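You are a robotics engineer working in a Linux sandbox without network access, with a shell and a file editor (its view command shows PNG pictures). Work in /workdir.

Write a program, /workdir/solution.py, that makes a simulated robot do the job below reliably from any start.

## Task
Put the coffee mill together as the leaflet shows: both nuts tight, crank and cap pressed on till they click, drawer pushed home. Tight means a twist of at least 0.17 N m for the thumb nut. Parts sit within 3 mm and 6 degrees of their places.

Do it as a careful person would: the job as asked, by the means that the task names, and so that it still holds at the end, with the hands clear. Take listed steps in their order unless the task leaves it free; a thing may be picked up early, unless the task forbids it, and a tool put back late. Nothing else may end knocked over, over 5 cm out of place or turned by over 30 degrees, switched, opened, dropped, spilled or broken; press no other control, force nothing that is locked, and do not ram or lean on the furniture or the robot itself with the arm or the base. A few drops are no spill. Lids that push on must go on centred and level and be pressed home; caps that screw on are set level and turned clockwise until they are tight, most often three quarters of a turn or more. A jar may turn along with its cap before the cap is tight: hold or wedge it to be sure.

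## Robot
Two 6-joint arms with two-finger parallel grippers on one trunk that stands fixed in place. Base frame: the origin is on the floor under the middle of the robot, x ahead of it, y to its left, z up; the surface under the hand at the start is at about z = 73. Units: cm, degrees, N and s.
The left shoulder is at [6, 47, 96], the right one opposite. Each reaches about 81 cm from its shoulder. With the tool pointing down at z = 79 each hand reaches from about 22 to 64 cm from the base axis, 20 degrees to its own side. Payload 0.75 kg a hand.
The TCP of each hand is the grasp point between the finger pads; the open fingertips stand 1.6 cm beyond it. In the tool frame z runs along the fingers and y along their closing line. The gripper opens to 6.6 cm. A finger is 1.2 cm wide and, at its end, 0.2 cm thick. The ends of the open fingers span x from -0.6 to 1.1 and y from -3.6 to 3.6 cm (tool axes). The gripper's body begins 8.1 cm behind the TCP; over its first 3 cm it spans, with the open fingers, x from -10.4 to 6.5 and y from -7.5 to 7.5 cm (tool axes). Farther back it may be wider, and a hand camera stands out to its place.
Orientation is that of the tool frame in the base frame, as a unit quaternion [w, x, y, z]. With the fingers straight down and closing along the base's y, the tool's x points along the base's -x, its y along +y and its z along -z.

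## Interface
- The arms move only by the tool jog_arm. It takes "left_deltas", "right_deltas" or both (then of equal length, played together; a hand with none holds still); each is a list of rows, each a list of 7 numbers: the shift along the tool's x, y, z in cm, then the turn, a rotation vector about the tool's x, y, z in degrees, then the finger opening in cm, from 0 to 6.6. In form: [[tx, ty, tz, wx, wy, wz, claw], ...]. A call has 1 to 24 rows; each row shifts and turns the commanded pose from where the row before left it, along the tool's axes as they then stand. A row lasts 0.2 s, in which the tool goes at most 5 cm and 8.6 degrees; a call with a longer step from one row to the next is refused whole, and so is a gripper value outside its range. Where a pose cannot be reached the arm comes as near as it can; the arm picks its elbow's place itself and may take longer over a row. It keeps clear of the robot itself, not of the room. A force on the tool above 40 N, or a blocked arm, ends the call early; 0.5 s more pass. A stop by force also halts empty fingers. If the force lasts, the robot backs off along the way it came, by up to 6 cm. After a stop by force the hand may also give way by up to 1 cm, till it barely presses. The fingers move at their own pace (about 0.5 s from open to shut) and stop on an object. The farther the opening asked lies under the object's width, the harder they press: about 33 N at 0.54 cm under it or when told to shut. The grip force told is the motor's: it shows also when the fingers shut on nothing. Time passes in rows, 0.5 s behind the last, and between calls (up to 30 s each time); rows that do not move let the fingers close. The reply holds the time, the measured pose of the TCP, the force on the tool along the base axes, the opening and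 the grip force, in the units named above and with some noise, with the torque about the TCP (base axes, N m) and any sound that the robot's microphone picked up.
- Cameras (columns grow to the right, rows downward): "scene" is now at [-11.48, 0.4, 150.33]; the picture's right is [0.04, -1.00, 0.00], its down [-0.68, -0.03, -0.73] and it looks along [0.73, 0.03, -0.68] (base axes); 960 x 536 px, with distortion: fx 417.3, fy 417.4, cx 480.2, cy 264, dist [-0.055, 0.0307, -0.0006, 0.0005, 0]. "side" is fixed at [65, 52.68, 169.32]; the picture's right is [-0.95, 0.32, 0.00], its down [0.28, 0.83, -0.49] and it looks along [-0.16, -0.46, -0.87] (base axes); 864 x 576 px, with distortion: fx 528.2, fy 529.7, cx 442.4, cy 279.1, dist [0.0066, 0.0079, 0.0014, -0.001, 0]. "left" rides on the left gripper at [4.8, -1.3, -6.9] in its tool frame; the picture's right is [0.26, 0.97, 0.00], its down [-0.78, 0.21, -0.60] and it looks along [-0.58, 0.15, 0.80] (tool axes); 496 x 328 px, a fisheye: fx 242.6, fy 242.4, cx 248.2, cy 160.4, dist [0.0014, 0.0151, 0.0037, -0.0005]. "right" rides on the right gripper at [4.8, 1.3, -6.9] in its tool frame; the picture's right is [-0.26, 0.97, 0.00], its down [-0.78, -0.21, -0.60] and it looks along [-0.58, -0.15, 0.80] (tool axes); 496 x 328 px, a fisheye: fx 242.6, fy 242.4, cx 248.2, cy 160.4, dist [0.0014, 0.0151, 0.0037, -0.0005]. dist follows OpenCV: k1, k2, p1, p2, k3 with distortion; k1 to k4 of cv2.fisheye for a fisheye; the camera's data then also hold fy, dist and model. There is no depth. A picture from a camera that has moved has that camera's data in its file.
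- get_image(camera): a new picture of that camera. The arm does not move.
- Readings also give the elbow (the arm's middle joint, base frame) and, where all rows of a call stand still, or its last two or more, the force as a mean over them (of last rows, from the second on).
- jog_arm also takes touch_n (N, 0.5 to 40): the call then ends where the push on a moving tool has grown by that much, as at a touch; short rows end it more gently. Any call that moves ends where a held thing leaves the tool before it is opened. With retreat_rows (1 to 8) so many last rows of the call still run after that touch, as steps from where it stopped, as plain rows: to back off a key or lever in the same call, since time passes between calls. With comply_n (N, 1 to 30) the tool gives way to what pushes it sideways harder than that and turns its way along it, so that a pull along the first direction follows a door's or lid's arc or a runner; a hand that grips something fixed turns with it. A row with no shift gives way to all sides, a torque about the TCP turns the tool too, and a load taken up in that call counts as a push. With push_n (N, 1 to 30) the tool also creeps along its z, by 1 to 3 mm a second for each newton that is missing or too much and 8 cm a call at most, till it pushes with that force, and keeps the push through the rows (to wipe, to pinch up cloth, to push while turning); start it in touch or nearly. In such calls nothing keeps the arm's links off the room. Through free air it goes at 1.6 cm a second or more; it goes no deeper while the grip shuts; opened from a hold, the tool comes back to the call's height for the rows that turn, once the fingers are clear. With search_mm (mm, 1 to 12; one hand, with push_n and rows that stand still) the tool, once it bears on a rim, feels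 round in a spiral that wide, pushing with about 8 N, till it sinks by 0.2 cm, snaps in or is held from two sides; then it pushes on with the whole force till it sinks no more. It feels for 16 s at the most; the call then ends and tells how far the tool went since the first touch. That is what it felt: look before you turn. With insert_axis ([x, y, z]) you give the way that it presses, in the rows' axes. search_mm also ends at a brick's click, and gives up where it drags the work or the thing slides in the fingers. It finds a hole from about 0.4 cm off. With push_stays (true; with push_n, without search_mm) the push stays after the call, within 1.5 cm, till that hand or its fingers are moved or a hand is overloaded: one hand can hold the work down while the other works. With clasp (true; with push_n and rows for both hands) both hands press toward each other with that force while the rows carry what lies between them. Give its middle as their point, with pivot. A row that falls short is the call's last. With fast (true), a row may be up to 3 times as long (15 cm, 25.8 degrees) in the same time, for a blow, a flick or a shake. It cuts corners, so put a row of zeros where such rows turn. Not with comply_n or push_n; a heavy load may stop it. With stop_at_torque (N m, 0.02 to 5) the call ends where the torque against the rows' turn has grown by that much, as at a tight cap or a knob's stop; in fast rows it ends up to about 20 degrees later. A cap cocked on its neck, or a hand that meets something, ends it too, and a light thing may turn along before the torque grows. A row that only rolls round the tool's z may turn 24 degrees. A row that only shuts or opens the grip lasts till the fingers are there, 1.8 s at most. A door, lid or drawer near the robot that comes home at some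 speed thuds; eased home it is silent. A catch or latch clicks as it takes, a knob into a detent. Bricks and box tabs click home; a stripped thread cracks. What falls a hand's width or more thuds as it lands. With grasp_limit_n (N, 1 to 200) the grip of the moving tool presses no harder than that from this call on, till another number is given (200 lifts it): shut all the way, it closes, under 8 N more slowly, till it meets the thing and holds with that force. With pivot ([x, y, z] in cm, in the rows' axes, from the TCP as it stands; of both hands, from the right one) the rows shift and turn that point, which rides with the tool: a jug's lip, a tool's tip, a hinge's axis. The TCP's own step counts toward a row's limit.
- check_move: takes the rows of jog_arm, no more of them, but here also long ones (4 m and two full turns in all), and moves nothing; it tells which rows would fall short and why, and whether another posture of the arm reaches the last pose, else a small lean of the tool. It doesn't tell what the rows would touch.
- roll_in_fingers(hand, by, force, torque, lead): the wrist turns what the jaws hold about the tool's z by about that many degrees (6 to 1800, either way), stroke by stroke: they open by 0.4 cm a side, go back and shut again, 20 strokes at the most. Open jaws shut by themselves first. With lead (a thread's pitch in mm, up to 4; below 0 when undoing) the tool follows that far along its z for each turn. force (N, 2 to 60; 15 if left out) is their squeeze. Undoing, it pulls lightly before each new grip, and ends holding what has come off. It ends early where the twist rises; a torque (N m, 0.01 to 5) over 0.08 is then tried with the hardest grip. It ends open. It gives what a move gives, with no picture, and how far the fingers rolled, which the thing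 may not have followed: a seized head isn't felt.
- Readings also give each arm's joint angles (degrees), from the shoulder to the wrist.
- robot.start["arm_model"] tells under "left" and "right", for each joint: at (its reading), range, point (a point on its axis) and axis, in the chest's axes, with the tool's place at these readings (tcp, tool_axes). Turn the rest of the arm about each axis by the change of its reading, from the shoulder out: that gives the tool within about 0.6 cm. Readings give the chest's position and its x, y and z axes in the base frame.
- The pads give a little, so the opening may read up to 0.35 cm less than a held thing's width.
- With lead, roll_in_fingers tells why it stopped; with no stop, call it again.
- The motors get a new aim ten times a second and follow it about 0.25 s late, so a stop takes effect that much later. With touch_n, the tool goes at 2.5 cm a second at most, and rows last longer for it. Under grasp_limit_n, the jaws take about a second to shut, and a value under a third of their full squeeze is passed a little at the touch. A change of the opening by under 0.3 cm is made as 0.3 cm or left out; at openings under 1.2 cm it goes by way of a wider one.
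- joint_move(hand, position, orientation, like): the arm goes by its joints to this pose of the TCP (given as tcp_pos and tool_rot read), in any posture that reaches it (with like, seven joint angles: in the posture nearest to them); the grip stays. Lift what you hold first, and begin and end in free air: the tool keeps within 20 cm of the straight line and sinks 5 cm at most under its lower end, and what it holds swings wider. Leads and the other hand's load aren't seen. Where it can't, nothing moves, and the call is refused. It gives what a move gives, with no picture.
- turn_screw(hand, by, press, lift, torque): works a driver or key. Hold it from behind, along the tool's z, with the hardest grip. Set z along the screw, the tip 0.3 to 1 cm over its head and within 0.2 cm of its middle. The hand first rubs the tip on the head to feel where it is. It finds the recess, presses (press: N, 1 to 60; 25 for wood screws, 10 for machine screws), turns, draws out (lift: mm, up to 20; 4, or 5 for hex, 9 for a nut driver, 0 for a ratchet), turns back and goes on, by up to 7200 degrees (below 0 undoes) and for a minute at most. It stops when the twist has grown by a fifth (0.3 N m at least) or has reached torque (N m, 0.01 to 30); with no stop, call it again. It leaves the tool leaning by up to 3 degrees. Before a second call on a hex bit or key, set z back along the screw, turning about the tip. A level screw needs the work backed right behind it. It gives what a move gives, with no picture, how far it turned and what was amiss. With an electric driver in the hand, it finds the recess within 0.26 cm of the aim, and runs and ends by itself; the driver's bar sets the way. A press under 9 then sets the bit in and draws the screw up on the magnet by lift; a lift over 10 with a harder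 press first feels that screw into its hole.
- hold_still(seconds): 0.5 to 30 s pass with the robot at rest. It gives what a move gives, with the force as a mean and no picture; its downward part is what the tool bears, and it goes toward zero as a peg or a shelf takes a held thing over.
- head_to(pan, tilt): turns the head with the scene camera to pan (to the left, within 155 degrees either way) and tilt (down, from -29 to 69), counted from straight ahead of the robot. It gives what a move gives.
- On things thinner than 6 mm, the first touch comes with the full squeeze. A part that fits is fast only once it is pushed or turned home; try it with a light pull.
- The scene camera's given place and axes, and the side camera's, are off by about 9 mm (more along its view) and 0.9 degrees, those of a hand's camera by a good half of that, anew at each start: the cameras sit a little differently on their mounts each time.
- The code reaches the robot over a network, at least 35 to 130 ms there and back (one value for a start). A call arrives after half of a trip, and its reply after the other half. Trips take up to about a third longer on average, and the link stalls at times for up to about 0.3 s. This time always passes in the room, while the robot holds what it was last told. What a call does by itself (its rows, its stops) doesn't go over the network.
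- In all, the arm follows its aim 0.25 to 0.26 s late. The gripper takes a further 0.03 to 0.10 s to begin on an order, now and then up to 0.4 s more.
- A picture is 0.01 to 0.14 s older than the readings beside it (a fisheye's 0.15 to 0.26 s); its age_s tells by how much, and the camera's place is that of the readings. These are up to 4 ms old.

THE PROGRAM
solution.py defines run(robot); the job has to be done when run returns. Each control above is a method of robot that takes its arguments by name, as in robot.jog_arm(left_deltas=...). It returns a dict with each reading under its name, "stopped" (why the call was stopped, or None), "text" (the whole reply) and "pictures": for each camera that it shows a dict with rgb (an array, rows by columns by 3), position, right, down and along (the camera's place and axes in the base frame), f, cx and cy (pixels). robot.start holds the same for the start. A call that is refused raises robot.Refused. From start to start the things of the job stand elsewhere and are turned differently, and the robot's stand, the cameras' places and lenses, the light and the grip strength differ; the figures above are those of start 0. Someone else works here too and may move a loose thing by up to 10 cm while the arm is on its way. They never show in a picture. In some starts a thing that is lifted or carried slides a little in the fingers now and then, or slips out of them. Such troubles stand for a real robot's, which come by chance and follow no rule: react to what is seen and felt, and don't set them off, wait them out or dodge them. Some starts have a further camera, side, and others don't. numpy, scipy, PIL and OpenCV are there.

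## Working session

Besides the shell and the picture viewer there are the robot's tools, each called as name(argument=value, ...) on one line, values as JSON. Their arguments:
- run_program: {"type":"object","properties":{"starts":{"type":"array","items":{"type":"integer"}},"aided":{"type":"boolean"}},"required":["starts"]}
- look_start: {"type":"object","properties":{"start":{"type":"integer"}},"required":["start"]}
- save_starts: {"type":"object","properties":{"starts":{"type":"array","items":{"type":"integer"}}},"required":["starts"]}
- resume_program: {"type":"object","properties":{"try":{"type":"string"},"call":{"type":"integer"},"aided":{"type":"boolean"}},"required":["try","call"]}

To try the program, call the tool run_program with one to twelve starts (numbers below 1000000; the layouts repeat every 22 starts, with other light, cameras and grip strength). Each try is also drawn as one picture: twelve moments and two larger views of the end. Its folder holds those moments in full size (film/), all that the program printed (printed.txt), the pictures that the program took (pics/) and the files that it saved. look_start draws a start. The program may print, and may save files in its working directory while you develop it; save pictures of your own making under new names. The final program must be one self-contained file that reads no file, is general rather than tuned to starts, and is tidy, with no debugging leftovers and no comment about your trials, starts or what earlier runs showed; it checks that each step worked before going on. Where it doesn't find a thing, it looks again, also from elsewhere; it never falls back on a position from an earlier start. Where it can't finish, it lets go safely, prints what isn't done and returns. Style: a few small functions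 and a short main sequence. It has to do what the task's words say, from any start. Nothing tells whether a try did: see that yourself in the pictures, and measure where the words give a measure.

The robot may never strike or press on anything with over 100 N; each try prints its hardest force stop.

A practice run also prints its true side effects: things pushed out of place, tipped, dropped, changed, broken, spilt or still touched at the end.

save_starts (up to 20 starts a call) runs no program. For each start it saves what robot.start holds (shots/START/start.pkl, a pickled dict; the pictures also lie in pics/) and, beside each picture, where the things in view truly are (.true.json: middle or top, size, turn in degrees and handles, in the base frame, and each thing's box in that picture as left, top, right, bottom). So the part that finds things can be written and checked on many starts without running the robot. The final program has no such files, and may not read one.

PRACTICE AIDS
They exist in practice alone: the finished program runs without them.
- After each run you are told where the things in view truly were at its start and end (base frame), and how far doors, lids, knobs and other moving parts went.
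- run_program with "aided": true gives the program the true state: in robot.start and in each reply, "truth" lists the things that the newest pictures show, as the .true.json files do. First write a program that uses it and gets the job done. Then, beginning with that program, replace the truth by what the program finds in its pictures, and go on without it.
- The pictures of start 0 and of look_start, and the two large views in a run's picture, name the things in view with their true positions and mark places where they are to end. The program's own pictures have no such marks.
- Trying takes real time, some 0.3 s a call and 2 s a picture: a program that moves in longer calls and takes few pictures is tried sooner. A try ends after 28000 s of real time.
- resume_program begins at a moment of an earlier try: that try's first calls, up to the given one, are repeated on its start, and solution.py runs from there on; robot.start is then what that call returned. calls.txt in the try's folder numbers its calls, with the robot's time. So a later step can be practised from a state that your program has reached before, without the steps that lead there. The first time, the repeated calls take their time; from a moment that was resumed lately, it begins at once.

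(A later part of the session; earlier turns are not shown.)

```bash
cd /workdir && cat src/g_job.py
```

```text
# ---------------------------------------------------------------- handling one part


def is_holding(arm, width):
    return -0.55 < arm.gap - width < 0.35


def pick(bench, arm, part, grasp, hand):
    """Takes the part with this grasp and lifts it."""
    held, width = inv(part.world()) @ hand, part.kind.widths[grasp]
    arm.grip(opening(width))
    backs = np.outer([-3.5, -2, 0], axis_z(hand)) + np.outer([1.5, 2.5, 3], Z)
    q = arm.joints_for(shift(backs + 1.5 * Z) @ hand)
    choice = np.argmax(np.minimum(bench.room(arm, q), 0.8) - (strain(q) > 1.5))
    back = backs[choice]
    bench.travel(arm, q[choice])
    part.tried.append(hand)
    views = list(part.views)
    for away, reach in ((back, 20), (1.1 * Z, 10)):
        arm.move_straight(shift(away) @ arm.corrected(part.world() @ held))
        views.append(bench.snap(arm))
        poses = [part.pose, recentre(views[-1], part, reach)]
        if best_fit([(views[-1], part.loosen((0.3, 2)))], part, poses, (6, 4, 3, 2)) < 0.3:
            raise Trouble(f"the {part.kind.name} is not where it was")
        arm.hand.pose, part.pose = part.anchor @ inv(part.pose) @ arm.hand.pose, part.anchor
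        fit([(view, part.loosen((1, 2))) for view in views], (3, 2, 2))
    hand = arm.corrected(part.world() @ held)
    if not arm.ease(hand, tolerance=0.15, give=0.5):
        arm.relax()
    if norm(place(hand) - arm.position()) < 0.5:
        arm.grip(0)
    if not is_holding(arm, width):
        arm.grip(opening(width))
        arm.withdraw(4 * Z)
        raise Trouble(f"the fingers missed the {part.kind.name}")
    part.pose, part.parent, arm.load, arm.width = inv(arm.hand.pose) @ part.world(), arm.hand, part, width
    pinch = carry(part.pose @ held, np.zeros(3))
    part.pose = shift(-pinch[1] * Y) @ part.pose
    lift(bench, arm)
    part.held_support = 0.55
    study_load(bench, arm)


def to_go(bench, part):
    """How far the part is from its goal: along its way there, and aside from that."""
    offset = place(inv(bench.mill.world()) @ part.world()) - place(part.goal)
    return offset @ part.kind.way, norm(np.cross(offset, part.kind.way))


def lift(bench, arm):
    """Takes the load up, or off the mill by the way that it goes on."""
    kind, (left, aside) = arm.load.kind, to_go(bench, arm.load)
    if aside < 1.2 and left < kind.gates[0] + 1:
        arm.withdraw((kind.gates[0] + 2 - left) * bench.mill.world()[:3, :3] @ kind.way)
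    arm.withdraw(4 * Z)


def study_load(bench, arm):
    """Checks that the load is still in the fingers and sees how it sits there, even if it has slid."""
    part = arm.load
    if not is_holding(arm, arm.width):
        raise Trouble(f"the {part.kind.name} slipped out of the fingers")
    view, was = bench.snap(arm), part.pose
    support = fit([(view, part.loosen((0.2, 0.1, 0.2, 1.5, 3, 1.5)))], (6, 4, 3, 2))
    seen, pivot = part.pose, shift(Z)
    if support < 0.8 * part.held_support:
        slid = [shift([x, 0, z]) @ pivot @ spin(Y, a) @ inv(pivot) @ was
                for x, z, a in itertools.product((-0.7, 0, 0.7), (-0.4, 0.3, 1), (-12, 0, 12))]
        if best_fit([(view, part.loosen((1, 0.1, 1, 2, 15, 2)))], part, slid, (12, 8, 6, 4)) < support + 0.05:
            part.pose = seen
    part.held_support = max(support, part.support)
    return view


def let_go(arm, play):
    """Opens the fingers by so much; the load stays where it is."""
    part = arm.load
    part.pose, part.parent, arm.load = part.world(), None, None
    arm.relax()
    arm.grip(arm.width + play)


def hand_for(bench, arm, poses, shifts, extra=0.0):
    """The best hand pose that puts the load at one of the poses, or at one that is as good; each may cost extra."""
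    part = arm.load
    hands = (np.reshape(poses, (-1, 1, 4, 4)) @ part.kind.turns @ inv(part.pose)).reshape(-1, 4, 4)
    costs = bench.hand_costs(arm, hands, opening(arm.width), shifts, bench.things(but=part) + bench.furniture, -0.3)
    if costs.min() == np.inf:
        raise Trouble(f"the {part.kind.name} sits badly in the fingers")
    return hands[(costs.reshape(-1, len(part.kind.turns)).T + extra).T.argmin()]


def set_down(bench, arm, poses):
    """Lays the load on the table in one of the poses; where the hand needs that, a little tipped."""
    kind, tips = arm.load.kind, np.array([0, 7, -7, 14, -14, 24, -24])
    options = [resting(kind, spin(axis, tip) @ pose, np.r_[carry(pose, kind.shape.middle)[:2], place(bench.board.pose)[2] + TABLE])
               for pose in poses for axis in (X, Y) for tip in tips]
    hand = hand_for(bench, arm, options, [0.4 * Z, 4 * Z], np.tile(0.25 * np.abs(tips), 2 * len(poses)))
    bench.travel(arm, arm.joints_for(shift(4 * Z) @ hand))
    arm.move_straight(shift(Z) @ hand)
    arm.ease(shift(-0.5 * Z) @ hand, tolerance=0.1, pace=0.25, give=0.3)
    let_go(arm, 1.4)
    arm.withdraw(4 * Z)


def fetch(bench, part):
    """Gets the part, just located, into a hand that can seat it, by way of the table if need be."""
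    for _ in range(4):
        goal = bench.mill.world() @ part.goal
        arm, grasp, hand, pose = bench.plan(part, goal)
        bench.park(bench.other(arm))
        pick(bench, arm, part, grasp, hand)
        if pose is goal:
            return arm
        set_down(bench, arm, [pose])
        locate(bench, part)
    raise Trouble(f"the {part.kind.name} would not come to lie right")


# ---------------------------------------------------------------- putting a part in its place


PLAY = {SPINDLE: (0.04, 0.04, 0.02, 1, 1, 1), NUT: (0.02, 0.02, 0.15, 0.1, 0.1, 0.1),    # of parts that are built in
        CRANK: (0.12, 2), CAP: (0.12, 1)}


def watch(bench, arm, point, goal):
    """Posts the other hand, clear of the load's way to goal, so that its camera sees point past this hand's fingers."""
    other, ahead = bench.other(arm), np.cross(arm.hand.pose[:3, 1], Z)
    ahead, toward = bearing(ahead * np.sign(ahead @ axis_z(arm.hand.pose))), bearing(point - other.shoulder)
    sight = (toward, 45) if arm.load.kind is DRAWER else (min((ahead + 110, ahead - 110), key=lambda a: abs(wrap(a - toward))), 15)
    arm.claim = arm.joints_for(shift(np.outer([0.3, 0.6, 1], place(goal) - place(arm.load.world()))) @ arm.hand.anchor)
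    other.grip(WIDE_OPEN)
    q = bench.viewpoint(other, point, *sight, 14)
    arm.claim = []
    if q is None:
        bench.park(other)
    else:
        bench.travel(other, q)


def track(bench, views, *bodies):
    """Fits the box, which may have slid, the parts on it, which have some play, and these bodies to the views."""
    bench.mill.loosen((0.2, 0.2, 0.01, 0.01, 0.01, 1))
    for part in bench.seated():
        part.loosen(PLAY.get(part.kind, (0.06, 0.06, 0.02, 0.3, 0.3, 1))).anchor = part.seat
    fit(itertools.product(views, [bench.mill, *bench.seated(), *bodies]), (6, 4, 4, 3, 2, 2))
    for body in (bench.mill, *bench.seated()):
        body.loosen(None)


def measure(bench, arm, seat, gate=0.0):
    """Sees from both hands how the load stands to its seat.

    Returns the seat by the arm's readings, lined up with the spindle as it leans at the gate, and the distance left.
    """
    part = arm.load
    views = [study_load(bench, arm), bench.snap(bench.other(arm))]
    track(bench, views, part.loosen((0.3, 4) if part.kind is DRAWER else (0.15, 0.05, 0.15, 1, 2, 1)))
    left = (place(inv(bench.mill.world()) @ part.world()) - place(seat)) @ part.kind.way
    if gate and place(seat)[2] + gate > 12:
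        seat = shift(carry(bench.seated()[0].pose, (place(seat)[2] + gate - BOX_TOP) * Z) * [1, 1, 0]) @ seat
    return arm.corrected(bench.mill.world() @ seat), left


def pass_gate(bench, arm, seat, gate):
    """Lines the load up over a narrow place and takes it through, feeling for the way where it catches."""
    part, goal = arm.load, bench.mill.world() @ seat
    hover, near, through = [shift((gate + above) * Z) for above in (1.2, 0.35, -0.5)]
    watch(bench, arm, place(goal) + gate * Z, shift(max(gate - 3.2, 0) * Z) @ goal)
    for attempt in range(5):
        if attempt or norm(place(hover @ goal) - place(part.world())) > 1.5:
            arm.move_straight(hover @ goal @ inv(part.pose))
        arm.ease(near @ measure(bench, arm, seat, gate)[0], part.pose, Z, 0.07)
        free = arm.ease(through @ measure(bench, arm, seat, gate)[0], part.pose, Z, 0.06, 0.2)
        goal, left = measure(bench, arm, seat, gate)
        if left > gate - 0.3 and not free:
            arm.push(-Z, 6, 3, search_mm=4)
            arm.relax()
            goal, left = measure(bench, arm, seat, gate)
        if left < gate - 0.25:
            return
    raise Trouble(f"the {part.kind.name} would not go on")


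def slot_in(bench, arm, seat, gate):
    """Takes the drawer into its opening corner first: slewed, it goes on till it touches, aside to the jamb, and in."""
    part, goal, side = arm.load, bench.mill.world() @ seat, np.sign(arm.shoulder[1])
    way, across = np.array([DRAWER.way, side * Y]) @ bench.mill.world()[:3, :3].T
    hover, near, touch = [shift((gate + out) * way + 0.45 * across + up * Z) for out, up in ((1.5, 0.7), (0.65, 0.25), (-0.2, -0.1))]
    slew = spin(Z, 6 * side)
    watch(bench, arm, place(goal) + gate * way, shift((gate - 4) * way) @ goal)
    for _ in range(4):
        arm.move_straight(hover @ goal @ slew @ inv(part.pose))
        arm.ease(near @ measure(bench, arm, seat)[0] @ slew, part.pose, way, 0.08)
        arm.ease(touch @ measure(bench, arm, seat)[0] @ slew, part.pose, way, 0.1, 0.2, 0.3)
        arm.ease(shift(-across - 0.1 * way) @ arm.hand.anchor @ part.pose, part.pose, across, 0.3, 0.2, 0.3)
        arm.ease(shift(-way) @ arm.hand.anchor @ part.pose, part.pose, way, 0.2, 0.25, 0.5)
        goal, left = measure(bench, arm, seat)
        if left < gate - 0.4:
            return
    raise Trouble("the drawer would not go in")


def insert(bench, arm):
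    """Takes the load through its gates and on to its seat; the drawer goes half way in."""
    part, kind = arm.load, arm.load.kind
    enter, rise, end = (slot_in, 1, 4.2) if kind is DRAWER else (pass_gate, 0, 0)
    way = bench.mill.world()[:3, :3] @ kind.way
    hand = hand_for(bench, arm, bench.mill.world() @ part.goal, seating_shifts(kind))
    seat = inv(bench.mill.world()) @ hand @ part.pose
    bench.travel(arm, arm.joints_for(shift((kind.gates[0] + 3) * way + rise * Z) @ hand))
    for gate in kind.gates:
        enter(bench, arm, seat, gate)
    goal, left = measure(bench, arm, seat)
    for _ in range(8):
        arm.ease(shift(max(left - 3, end - 0.3) * way) @ goal, part.pose, way, 0.15, give=0.6)
        goal, left = measure(bench, arm, seat)
        if left < end + 0.6:
            return
    raise Trouble(f"the {kind.name} stuck on its way to its place")


def sits(bench, part, views):
    """Whether the views show the part in its place, or ready to be screwed or pressed home."""
    track(bench, views, part.loosen((0.2, 2)))
    miss = difference(inv(bench.mill.world()) @ part.pose @ part.kind.turns, part.goal)
    miss = miss[norm(miss[:, 3:], axis=1).argmin()]
    return part.support > 0.25 and norm(miss[:3]) < (0.5 if part.kind in FINISH else 0.3) and norm(miss[3:5]) < 7


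def build_in(bench, part):
    """Fetches the part, puts it in its place and makes sure that it sits."""
    kind = part.kind
    locate(bench, part)
    if norm(to_go(bench, part)) > 0.5 or not sits(bench, part, part.views):
        arm = fetch(bench, part)
        arm.clicked = bench.other(arm).clicked = False
        insert(bench, arm)
        let_go(arm, 1.4)
        arm.withdraw(4 * bench.mill.world()[:3, :3] @ kind.way)
        if kind is DRAWER:
            return
        if not sits(bench, part, [bench.snap(hand) for hand in bench.arms]):
            raise Trouble(f"the {kind.name} does not sit in its place")
    part.pose, part.parent, part.seat = part.goal, bench.mill, part.goal


# ---------------------------------------------------------------- pushing, pressing and screwing parts home


def drawer_gap(bench, drawer):
    """Looks at the drawer from both sides and tells how far it stands out."""
    front = carry(bench.mill.world(), np.array([-8.5, 0, 3]))
    views = []
    for arm in bench.arms:
        arm.grip(WIDE_OPEN)
        views += bench.look(arm, front, -60 * np.sign(arm.shoulder[1]), 40, 19)
    track(bench, views)
    poses = bench.mill.world() @ shift(np.outer(np.arange(0, 6, 0.4), DRAWER.way)) @ drawer.goal
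    if best_fit([(view, drawer.loosen((2, 0.1, 0.1, 0.3, 0.5, 0.5))) for view in views], drawer, poses, (6, 4, 3)) < 0.25:
        raise Trouble("the drawer was not made out")
    return to_go(bench, drawer)[0]


def push_home(bench, drawer):
    """Pushes the drawer against its stop by its front, with the fingers to either side of the knob."""
    for _ in range(3):
        left = drawer_gap(bench, drawer)
        if left < 0.2:
            return
        way, hands = bench.mill.world()[:3, :3] @ DRAWER.way, bench.mill.world() @ drawer.goal @ DRAWER.grasps[DRAWER.seating]
        shifts, bodies = np.outer([-0.8, left + 3], way), bench.things(but=drawer) + bench.furniture
        costs = np.array([bench.hand_costs(arm, hands, 2.6, shifts, bodies) for arm in bench.arms])
        side, grasp = np.unravel_index(costs.argmin(), costs.shape)
        arm, hand = bench.arms[side], hands[grasp]
        bench.park(bench.other(arm))
        arm.grip(2.6)
        bench.travel(arm, arm.joints_for(shift((left + 3) * way + 2 * Z) @ hand))
        arm.move_straight(shift((left + 2) * way) @ hand)
        arm.ease(shift(-1.8 * way) @ hand, way=way, tolerance=0.2, give=0.6)
        arm.relax()
        arm.withdraw(4 * way + Z)
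    raise Trouble("the drawer did not go home")


def bearing_poses(bench, arm, spots, azimuths, gap):
    """Hand poses in which the fingertips' lower corner bears on these spots; that corner; and their costs."""
    tilts = bench.random.uniform(15, 60, len(spots))
    corners = spin(Z, bench.random.choice([0, 180], len(spots))) @ shift([0.5, 0, FINGERTIP])
    hands = shift(spots) @ aim(azimuths, tilts) @ inv(corners)
    return hands, corners, bench.hand_costs(arm, hands, gap, [0.4 * Z, 4 * Z], bench.things() + bench.furniture) + 0.02 * tilts


def press_home(bench, part):
    """Presses the cap, or the crank to either side of the spindle, with the fingertips until it clicks."""
    gap, top = (1.2, 1.22 * Z) if part.kind is CRANK else (0, 1.8 * Z)
    if any(arm.clicked for arm in bench.arms):
        return
    spots = np.tile(carry(part.world(), top), (300, 1))
    options = [(arm, *bearing_poses(bench, arm, spots, bench.random.uniform(-40, 40, 300), gap)) for arm in bench.arms]
    arm, hands, corners, costs = min(options, key=lambda option: option[3].min())
    hand, corner = hands[costs.argmin()], corners[costs.argmin()]
    bench.park(bench.other(arm))
    arm.grip(3)
    bench.travel(arm, arm.joints_for(shift(4 * Z) @ hand))
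    arm.move_straight(shift(2 * Z) @ hand)
    track(bench, [bench.snap(arm)])
    goal = shift(place(arm.corrected(part.world() @ shift(top))) - spots[0]) @ hand @ corner
    arm.ease(shift(0.8 * Z) @ goal, corner, tolerance=0.08)
    arm.grip(gap)
    arm.ease(shift(-0.6 * Z) @ goal, corner, tolerance=0.08, pace=0.2, give=0.4)
    arm.press(corner, Z, 34)
    arm.withdraw(4 * Z)
    if not arm.clicked:
        raise Trouble(f"the {part.kind.name} did not click")


def swing(bench, arm, nut, seat):
    """The best clockwise run of grasps round the nut, in the frame of its seat, and its merit."""
    angles = np.arange(360, 0, -SWING_STEP)
    grasps = shift(1.15 * Z) @ spin(Y, 180 + np.r_[-60:-23:2, 24:61:2]) @ shift((0.5 - FINGERTIP) * Z)
    grasps = spin(Z, angles) @ grasps[:, None]
    bodies = bench.things(but=nut) + bench.furniture
    costs = bench.hand_costs(arm, bench.mill.world() @ seat @ grasps.reshape(-1, 4, 4), NUT_OPENING, [0 * Z, 0.8 * Z], bodies)
    costs = np.tile(costs.reshape(len(grasps), -1), 2)
    merits = np.array([[count / (1 + (np.max(costs[:, first:first + count + 1], axis=1) / 2) ** 3)
                        for first in range(len(angles))] for count in range(17)])
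    count, first, lean = np.unravel_index(merits.argmax(), merits.shape)
    return np.roll(grasps[lean], -first, 0)[:count + 1], merits.max()


def hold_down(bench, arm):
    """Presses the box onto the board with the shut fingers."""
    spots = carry(bench.mill.world(), np.c_[bench.random.uniform(-4.9, 4.9, (4000, 2)), np.full(4000, BOX_TOP)])
    spots = spots[distances(spots + 0.5 * Z, bench.seated()) > 1.3]
    azimuths = bearing(spots - arm.shoulder) + bench.random.uniform(-50, 50, len(spots))
    hands, _, costs = bearing_poses(bench, arm, spots, azimuths, 0)
    for i in np.flatnonzero(costs < np.inf):
        centres, radii = arm.balls(arm.joints_for(hands[i]), 0)
        costs[i] += 3 * np.exp(0.5 - (bench.apart(arm, centres) - radii).min() / 2)
    if costs.min() > 9:
        raise Trouble("there is no room to hold the box")
    hand = hands[costs.argmin()]
    arm.grip(0)
    bench.travel(arm, arm.joints_for(shift(4 * Z) @ hand))
    arm.move_straight(shift(Z) @ hand)
    arm.ease(shift(-0.8 * Z) @ hand, give=0.5)
    arm.push(-Z, 20, push_stays=True)


def screw_down(bench, nut):
    """Turns the nut stroke by stroke, while the other hand holds the box, until the twist shows that it is tight."""
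    seat = shift(-THREAD * Z) @ nut.goal
    arm, (grasps, _) = max(((arm, swing(bench, arm, nut, seat)) for arm in bench.arms), key=lambda option: option[1][1])
    holder, hands = bench.other(arm), bench.mill.world() @ seat @ grasps
    arm.grip(NUT_OPENING)
    bench.park(arm)
    bench.park(holder)
    arm.claim = arm.joints_for(hands[::2])
    hold_down(bench, holder)
    arm.claim = []
    bench.travel(arm, arm.joints_for(shift(4 * Z) @ hands[0]))
    arm.move_straight(shift(1.5 * Z) @ hands[0])
    twists, tight = [], False
    while not tight and len(twists) * SWING_STEP * (len(grasps) - 1) < 10 * 360:
        if len(twists) % 5 == 0:
            track(bench, [bench.snap(arm)])
            height = np.clip((place(nut.pose) - place(seat))[2], 0, THREAD)
            nut.seat = shift(height * Z) @ seat
            hands = arm.corrected(bench.mill.world() @ nut.seat) @ grasps
        if norm(place(hands[0]) - arm.position()) > 0.25:
            arm.ease(hands[0], tolerance=0.15)
        arm.follow(arm.joints_for(hands[1:]), 20, claw=0)
        twists.append(arm.reply[arm.side + "_torque"][2])
        arm.follow(arm.joints_for(hands[-2::-1]), 20, claw=NUT_OPENING)
        tight = height < 0.4 and np.sum(np.array(twists[-5:]) - np.percentile(twists, 30) > TIGHT) >= 3
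    for hand in (arm, holder):
        hand.withdraw(4 * Z)
    if not tight:
        raise Trouble("the thumb nut did not come tight")


NUT_OPENING, SWING_STEP, TIGHT = 3.4, 8, 0.2
FINISH = {NUT: screw_down, CRANK: press_home, CAP: press_home, DRAWER: push_home}


# ---------------------------------------------------------------- the job


def recover(bench):
    """Takes both hands clear; what one of them still holds is set down on the table."""
    for arm in bench.arms:
        arm.claim = []
        arm.relax()
        if arm.load and is_holding(arm, arm.width):
            lift(bench, arm)
            continue
        if arm.load:
            let_go(arm, 1.4)
        if bench.room(arm, arm.q[None])[0] < 1.5:
            arm.grip(arm.gap + 0.8 * (arm.claw == 0))
            arm.withdraw(2 * Z - 2.5 * axis_z(arm.hand.anchor))
    for arm in sorted(bench.arms, key=lambda arm: arm.load is not None):
        if arm.load:
            set_down(bench, arm, bench.stopovers(arm.load, [rest for rest in arm.load.kind.rests if rest[2, 2] > -0.5]))
        bench.park(arm)


def persist(bench, step, *arguments):
    """Does a step; where it goes wrong, clears up and begins it anew."""
    for tries_left in range(4, -1, -1):
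        try:
            return step(bench, *arguments)
        except (Trouble, bench.robot.Refused) as trouble:
            print(f"Setback: {trouble}.")
            recover(bench)
            if not tries_left:
                raise


def run(robot):
    bench, done = Bench(robot), 0
    try:
        persist(bench, get_ready)
        persist(bench, survey)
        for part in bench.parts:
            persist(bench, build_in, part)
            if part.kind in FINISH:
                persist(bench, FINISH[part.kind], part)
            done += 1
        recover(bench)
        print("The mill is put together.")
    except (Trouble, robot.Refused) as trouble:
        print(f"Stopped: {trouble}. Not built in: {', '.join(part.kind.name for part in bench.parts[done:])}.")
```

```bash
cd /workdir && cat src/a_geom.py src/b_parts.py
```

```text
import contextlib
import functools
import itertools

import cv2
import numpy as np
from scipy.optimize import least_squares
from scipy.sparse.csgraph import shortest_path
from scipy.spatial import ConvexHull
from scipy.spatial.distance import cdist
from scipy.spatial.transform import Rotation

# ---------------------------------------------------------------- poses (4 x 4 matrices; cm and degrees)

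X, Y, Z = np.eye(3)
inv, norm = np.linalg.inv, np.linalg.norm


def unit(v):
    return v / (norm(v, axis=-1, keepdims=True) + 1e-12)


def wrap(angle):
    return (angle + 180) % 360 - 180


def bearing(v):
    return np.degrees(np.arctan2(v[..., 1], v[..., 0]))


def angle_between(a, b):
    return np.degrees(np.arccos(np.clip((unit(a) * unit(b)).sum(-1), -1, 1)))


def shift(v):
    v = np.asarray(v, float)
    T = np.tile(np.eye(4), v.shape[:-1] + (1, 1))
    T[..., :3, 3] = v
    return T


def turn(vector):
    """The pose that turns by this rotation vector."""
    vector = np.asarray(vector, float)
    T = shift(np.zeros_like(vector))
    T[..., :3, :3] = Rotation.from_rotvec(vector.reshape(-1, 3), degrees=True).as_matrix().reshape(T.shape[:-2] + (3, 3))
    return T


def spin(axis, angle):
    return turn(np.multiply.outer(angle, axis))


def turn_of(T):
    vector = Rotation.from_matrix(T[..., :3, :3].reshape(-1, 3, 3)).as_rotvec(degrees=True)
    return vector.reshape(T.shape[:-2] + (3,))


def place(T):
    return T[..., :3, 3]


def axis_z(T):
    return T[..., :3, 2]


def carry(T, points):
    return points @ np.swapaxes(T[..., :3, :3], -1, -2) + (T[:3, 3] if T.ndim == 2 else T[..., None, :3, 3])


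def nudge(T, step):
    """T shifted by step[:3] and turned about its own origin by step[3:], both along the outer axes."""
    return shift(place(T) + step[..., :3]) @ turn(step[..., 3:]) @ shift(-place(T)) @ T


def difference(goal, T):
    """The step by which nudge takes T to goal."""
    return np.concatenate([place(goal) - place(T), turn_of(goal @ inv(T))], -1)


def aim(azimuth, tilt, roll=0.0):
    """The turn of a tool that points down, leans by tilt toward azimuth and is rolled about itself."""
    return spin(Z, azimuth) @ spin(Y, 180 - np.asarray(tilt, float)) @ spin(Z, roll)


# ---------------------------------------------------------------- solids


class Lathe:
    """A solid of revolution about its z; the (r, z) outline runs counter-clockwise."""

    def __init__(self, paint, outline, at=np.eye(4)):
        self.paint, self.at, self.back = paint, at, inv(at)
        self.a = np.array(outline, float)
        self.d = np.roll(self.a, -1, 0) - self.a
        self.d[self.d[:, 1] == 0, 1] = 2e-3
        self.n = unit(self.d[:, ::-1] * [1, -1])
        self.wall = self.a[:, 0] + self.d[:, 0] / 2 > 0
        around = spin(Z, np.arange(0, 360, 15.0))[:, :3, 0]
        self.corners = np.concatenate([r * around + z * Z for r, z in self.a])

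    def edges(self, eye, step):
        """Points, tangents and validity of the creases and contours that face the eye."""
        parts = []
        for i, (r, z) in enumerate(self.a):
            if r > 0:
                phi = np.linspace(0, 2 * np.pi, max(8, int(2 * np.pi * r / step)), endpoint=False)
                out = np.stack([np.cos(phi), np.sin(phi), 0 * phi], 1)
                p = r * out + z * Z
                front = [((n[0] * out + n[1] * Z) * (eye - p)).sum(1) > 0 for n in self.n[[i - 1, i]]]
                sharp = self.n[i - 1] @ self.n[i] < 0.75
                parts.append((p, np.cross(Z, out), (front[0] ^ front[1]) | (front[0] & sharp)))
            if self.wall[i] and self.n[i, 0] > 0.2:
                cosine = (self.n[i] @ (r, z - eye[2])) / (self.n[i, 0] * np.hypot(*eye[:2]) + 1e-9)
                count = max(1, int(norm(self.d[i]) / step + 0.5))
                rz = self.a[i] + self.d[i] * ((np.arange(count) + 0.5) / count)[:, None]
                for sign in (-1, 1):
                    phi = np.arctan2(eye[1], eye[0]) + sign * np.arccos(np.clip(cosine, -1, 1))
                    plane = np.array([[np.cos(phi), np.sin(phi), 0], Z])
                    parts.append((rz @ plane, np.tile(unit(self.d[i]) @ plane, (count, 1)), np.full(count, abs(cosine) < 1)))
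        return [np.concatenate(column) for column in zip(*parts)]

    def hit(self, eye, rays):
        """The multiple of each ray at which it first meets the solid."""
        (r, z), (dr, dz) = self.a[self.wall].T, self.d[self.wall].T
        u, v = r * dz + dr * (eye[2] - z), dr * rays[:, 2:]
        a = dz ** 2 * (rays[:, :2] ** 2).sum(1, keepdims=True) - v * v
        b = dz ** 2 * (rays[:, :2] @ eye[:2])[:, None] - u * v
        with np.errstate(invalid="ignore", divide="ignore"):
            root = np.sqrt(b * b - a * (dz ** 2 * (eye[:2] @ eye[:2]) - u * u))
            t = np.stack([(root - b) / a, (-root - b) / a])
            along = (eye[2] + t * rays[:, 2:] - z) / dz
            return np.where((t > 0) & (along >= 0) & (along <= 1), t, np.inf).min((0, 2))

    def distance(self, points):
        """Signed distance from the solid."""
        r = np.hypot(points[:, 0], points[:, 1])[:, None] - self.a[self.wall, 0]
        z = points[:, 2:] - self.a[self.wall, 1]
        dr, dz = self.d[self.wall].T
        along = np.clip((r * dr + z * dz) / (dr * dr + dz * dz), 0, 1)
        inside = (((z < 0) != (z < dz)) & (r < dr * z / dz)).sum(1) % 2
        return np.sqrt(((r - along * dr) ** 2 + (z - along * dz) ** 2).min(1)) * (1 - 2 * inside)


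class Hull:
    """The convex solid round some corners."""

    def __init__(self, paint, corners, at=np.eye(4)):
        self.paint, self.at, self.back, self.corners = paint, at, inv(at), np.array(corners, float)
        hull = ConvexHull(self.corners)
        self.planes = np.unique(hull.equations.round(6), axis=0)
        self.lines = []
        for i, (face, others) in enumerate(zip(hull.simplices, hull.neighbors)):
            for k, j in enumerate(others):
                normals = hull.equations[[i, j], :3]
                if i < j and normals[0] @ normals[1] < 0.9999:
                    self.lines.append((*self.corners[np.delete(face, k)], normals))

    def edges(self, eye, step):
        parts = []
        for a, b, normals in self.lines:
            count = max(1, int(norm(b - a) / step))
            front = normals @ (eye - a) > 0
            shown = front[0] != front[1] or (front[0] and normals[0] @ normals[1] < 0.75)
            parts.append((a + np.outer((np.arange(count) + 0.5) / count, b - a), np.tile(unit(b - a), (count, 1)), np.full(count, shown)))
        return [np.concatenate(column) for column in zip(*parts)]

    def hit(self, eye, rays):
        slope = rays @ self.planes[:, :3].T + 1e-12
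        t = -(self.planes[:, :3] @ eye + self.planes[:, 3]) / slope
        enter, leave = np.where(slope < 0, t, -np.inf).max(1), np.where(slope > 0, t, np.inf).min(1)
        return np.where((enter < leave) & (enter > 0), enter, np.inf)

    def distance(self, points):
        return (points @ self.planes[:, :3].T + self.planes[:, 3]).max(1)


def block(paint, xs, ys, zs, at=np.eye(4)):
    return Hull(paint, list(itertools.product(xs, ys, zs)), at)


class Shape:
    """Solids that move as one; all arguments and results are in the shape's own frame."""

    def __init__(self, *solids):
        self.solids = solids
        self.corners = np.concatenate([carry(s.at, s.corners) for s in solids])
        self.middle = (self.corners.min(0) + self.corners.max(0)) / 2
        self.radius = norm(self.corners - self.middle, axis=1).max()

    def edges(self, eye, step):
        parts = [(s, *s.edges(carry(s.back, eye), step)) for s in self.solids]
        return [np.concatenate(column) for column in zip(*[(carry(s.at, p), t @ s.at[:3, :3].T, ok) for s, p, t, ok in parts])]

    def hits(self, eye, rays):
        """For each solid, the multiple of each ray at which it is met."""
        found = np.full((len(self.solids), len(rays)), np.inf)
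        near = norm(np.cross(unit(rays), self.middle - eye), axis=1) < self.radius
        if near.any():
            found[:, near] = [s.hit(carry(s.back, eye), rays[near] @ s.at[:3, :3]) for s in self.solids]
        return found

    def distance(self, points):
        return np.min([s.distance(carry(s.back, points)) for s in self.solids], 0)


# ---------------------------------------------------------------- the mill and its parts

TABLE, BOARD_TOP, BOX_TOP, STUD_TOP, SPINDLE_TOP = -1.5, 0.0, 7.6, 9.33, 17.6   # heights in the mill's frame
BOARD_X, BOARD_Y = (-14, 12), (-35, 35)
STUDS = [(-4.44, 4.44), (4.44, -4.44)]
THREAD = 0.6                                                                    # how far a nut screws down
FINGERTIP = 1.6

BOARD = Shape(block("board", BOARD_X, BOARD_Y, (TABLE, BOARD_TOP)))
BOX = Shape(block("walnut", (-6.4, 6.4), (-6.4, 6.4), (0, 0.95)),
            *[block("walnut", (-5.6, 5.6), (2.92 * side, 5.6 * side), (0.95, 4.6)) for side in (1, -1)],
            block("walnut", (-5.6, 5.6), (-5.6, 5.6), (4.6, 6.88)),
            block("brass", (-5.62, -5.1), (-3.05, 3.05), (5.14, 6.51)),
            block("walnut", (-5.98, 5.98), (-5.98, 5.98), (6.88, BOX_TOP)),
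            Lathe("iron", [(1.35, 0), (2.09, 0), (2.09, 0.72), (1.5, 0.72), (1.35, 0.57)], shift(BOX_TOP * Z)),
            *[Lathe("steel", [(0, 0), (0.29, 0), (0.29, 1.65), (0.21, 1.73), (0, 1.73)], shift([*at, BOX_TOP])) for at in STUDS])


class Kind:
    """A sort of part; its frame has the origin under the middle of the end that goes in first.

    seats: where it goes, in the mill's frame. gates: distances from there, along `way`, at which it must be lined up.
    turns: turns that leave it as it was. rests: turns in which it lies on a flat top.
    pinches: (point, bearing of the closing line, width, fit for seating) of the ways to hold it.
    """

    def __init__(self, name, shape, seats, gates, turns, rests, pinches, depths=(0.45, 0.9), way=Z):
        self.name, self.shape, self.seats, self.gates, self.way = name, shape, seats, gates, way
        self.turns, self.rests, self.skin = turns, rests, shape.edges(99 * Z + X, 0.4 * shape.radius)[0]
        grasps = [(shift(point) @ spin(Z, line - 90) @ spin(Y, lean) @ shift(Z * (depth - FINGERTIP)), width, seating, depth)
                  for point, line, width, seating in pinches for depth in depths for lean in LEANS]
        self.grasps, self.widths, self.seating, self.depths = map(np.array, zip(*grasps))


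LEANS = np.arange(0, 360, 6)
ROUND, HALF, NONE = spin(Z, np.arange(0, 360, 12)), spin(Z, np.array([0, 180])), spin(Z, np.array([0]))
UP, SIDE, DOWN = spin(X, np.array([0, 90, 180]))

SPINDLE = Kind("burr spindle", Shape(
    Lathe("iron", [(0, 0), (1.29, 0), (1.29, 0.79), (0.68, 2.62), (0, 2.62)]),
    Lathe("steel", [(0, 2.62), (0.49, 2.62), (0.49, 7.78), (0.34, 7.78), (0.34, 9.96), (0, 9.96)])),
    [shift(BOX_TOP * Z)], [0.72], ROUND, [UP, spin(X, 95.9)], [(5.2 * Z, 90, 1.0, True)], (1.2,))
RING = Kind("burr ring", Shape(
    Lathe("iron", [(1.46, 0), (2.1, 0), (2.1, 1.57), (1.71, 1.57), (1.4, 1.28)])),
    [shift(8.32 * Z)], [9.28, 1.8], ROUND, [UP, SIDE, DOWN], [(z * Z, 90, 4.1, True) for z in (0.8, 1.1)])
HOPPER = Kind("bean hopper", Shape(
    Lathe("red", [(2.24, 0), (2.61, 0), (2.66, 2), (2.79, 3.2), (2.91, 5.39), (2.64, 5.39), (2.5, 3.2), (2.2, 2)]),
    *[block("red", (2.45 * side, 7.3 * side), (-0.97, 0.97), (0, 0.31)) for side in (1, -1)],
    *[Lathe("red", [(0.33, 0), (0.35, 0), (0.35, 0.315), (0.33, 0.315)], shift(6.28 * side * X)) for side in (1, -1)]),
    [shift(BOX_TOP * Z) @ spin(Z, -45)], [10, 2.27], HALF, [UP, spin(X, 86.5), spin(X, -86.5), DOWN],
    [(4.3 * Z, line, 5.68, True) for line in range(0, 180, 15)], (0.9,))
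NUT = Kind("thumb nut", Shape(
    Lathe("brass", [(0.32, 0), (0.63, 0), (0.63, 0.43), (1.235, 0.43), (1.235, 1.55), (0.32, 1.55)])),
    [shift([*at, 8.62]) for at in STUDS], [0.71], ROUND, [UP, SIDE, DOWN], [(z * Z, 90, 2.4, True) for z in (0.7, 1.0, 1.2)])
LID = Kind("hopper lid", Shape(
    Lathe("brass", [(0.53, 0), (2.4, 0), (2.4, 0.56), (2.9, 0.56), (2.91, 1.51), (1.0, 1.72), (0.53, 1.72)])),
    [shift(12.4 * Z)], [5.2, 3.0], ROUND, [UP, SIDE, DOWN], [(z * Z, 90, 5.6, True) for z in (0.95, 1.2)])
COLLAR = Kind("setting collar", Shape(
    Lathe("iron", [(0.65, 0), (1.585, 0), (1.585, 1.18), (0.65, 1.18), (0.5, 1.03), (0.5, 0.15)])),
    [shift(14.12 * Z)], [3.48, 1.28], np.concatenate([ROUND, ROUND @ shift(1.18 * Z) @ DOWN]), [UP, SIDE],
    [(z * Z, 90, 3.1, True) for z in (0.6, 0.85)])
CRANK = Kind("mill crank", Shape(
    Lathe("steel", [(0.4, 0), (1.0, 0), (1.0, 1.22), (0.4, 1.22)]),
    block("steel", (0.75, 8.1), (-0.59, 0.59), (0.01, 0.4)),
    Lathe("wood", [(0, 0.4), (0.68, 0.4), (1.19, 1.35), (1.19, 2.42), (1.0, 3.24), (0, 3.24)], shift(7.35 * X))),
    [shift(15.38 * Z) @ spin(Z, -90)], [2.22], NONE, [UP, spin(X, 85), spin(X, -85), DOWN @ spin(Y, 14)],
    [(0.95 * Z, line, 2.04, True) for line in range(60, 121, 15)] + [((7.35, 0, 1.95), line, 2.42, False) for line in range(0, 180, 30)])
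CAP = Kind("spindle cap", Shape(
    Lathe("brass", [(0.36, 0), (0.88, 0), (0.89, 1.05), (0.81, 1.52), (0.42, 1.8), (0, 1.8), (0, 1), (0.36, 1)])),
    [shift(16.6 * Z)], [1.0], ROUND, [UP, SIDE, DOWN], [(z * Z, 90, 1.8, True) for z in (0.7, 0.95)])
DRAWER = Kind("grounds drawer", Shape(
    block("walnut", (-3.3, 3.3), (-9.09, -8.57), (0, 3.9)),
    *[block("wood", (2.46 * side, 2.8 * side), (-8.57, 0), (0, 3.41)) for side in (1, -1)],
    *[block("wood", (-2.46, 2.46), ys, (0, 3.41)) for ys in ((-8.57, -8.23), (-0.34, 0))],
    block("wood", (-2.46, 2.46), (-8.23, -0.34), (0, 0.34)),
    Lathe("brass", [(0, 0), (0.36, 0), (0.36, 0.98), (0.77, 0.98), (0.77, 2.06), (0.62, 2.21), (0, 2.21)], shift([0, -9.09, 2.06]) @ spin(X, 90))),
    [shift([2.97, 0, 0.95]) @ spin(Z, -90)], [8.57], NONE, [UP],
    [((0, -10.67, 2.06), 0, 1.54, True), ((0, -4.57, 2.6), 0, 5.6, False)], (0.9,), -X)

STEPS = [(SPINDLE, 0), (RING, 0), (HOPPER, 0), (NUT, 0), (NUT, 1), (LID, 0), (COLLAR, 0), (CRANK, 0), (CAP, 0), (DRAWER, 0)]
```

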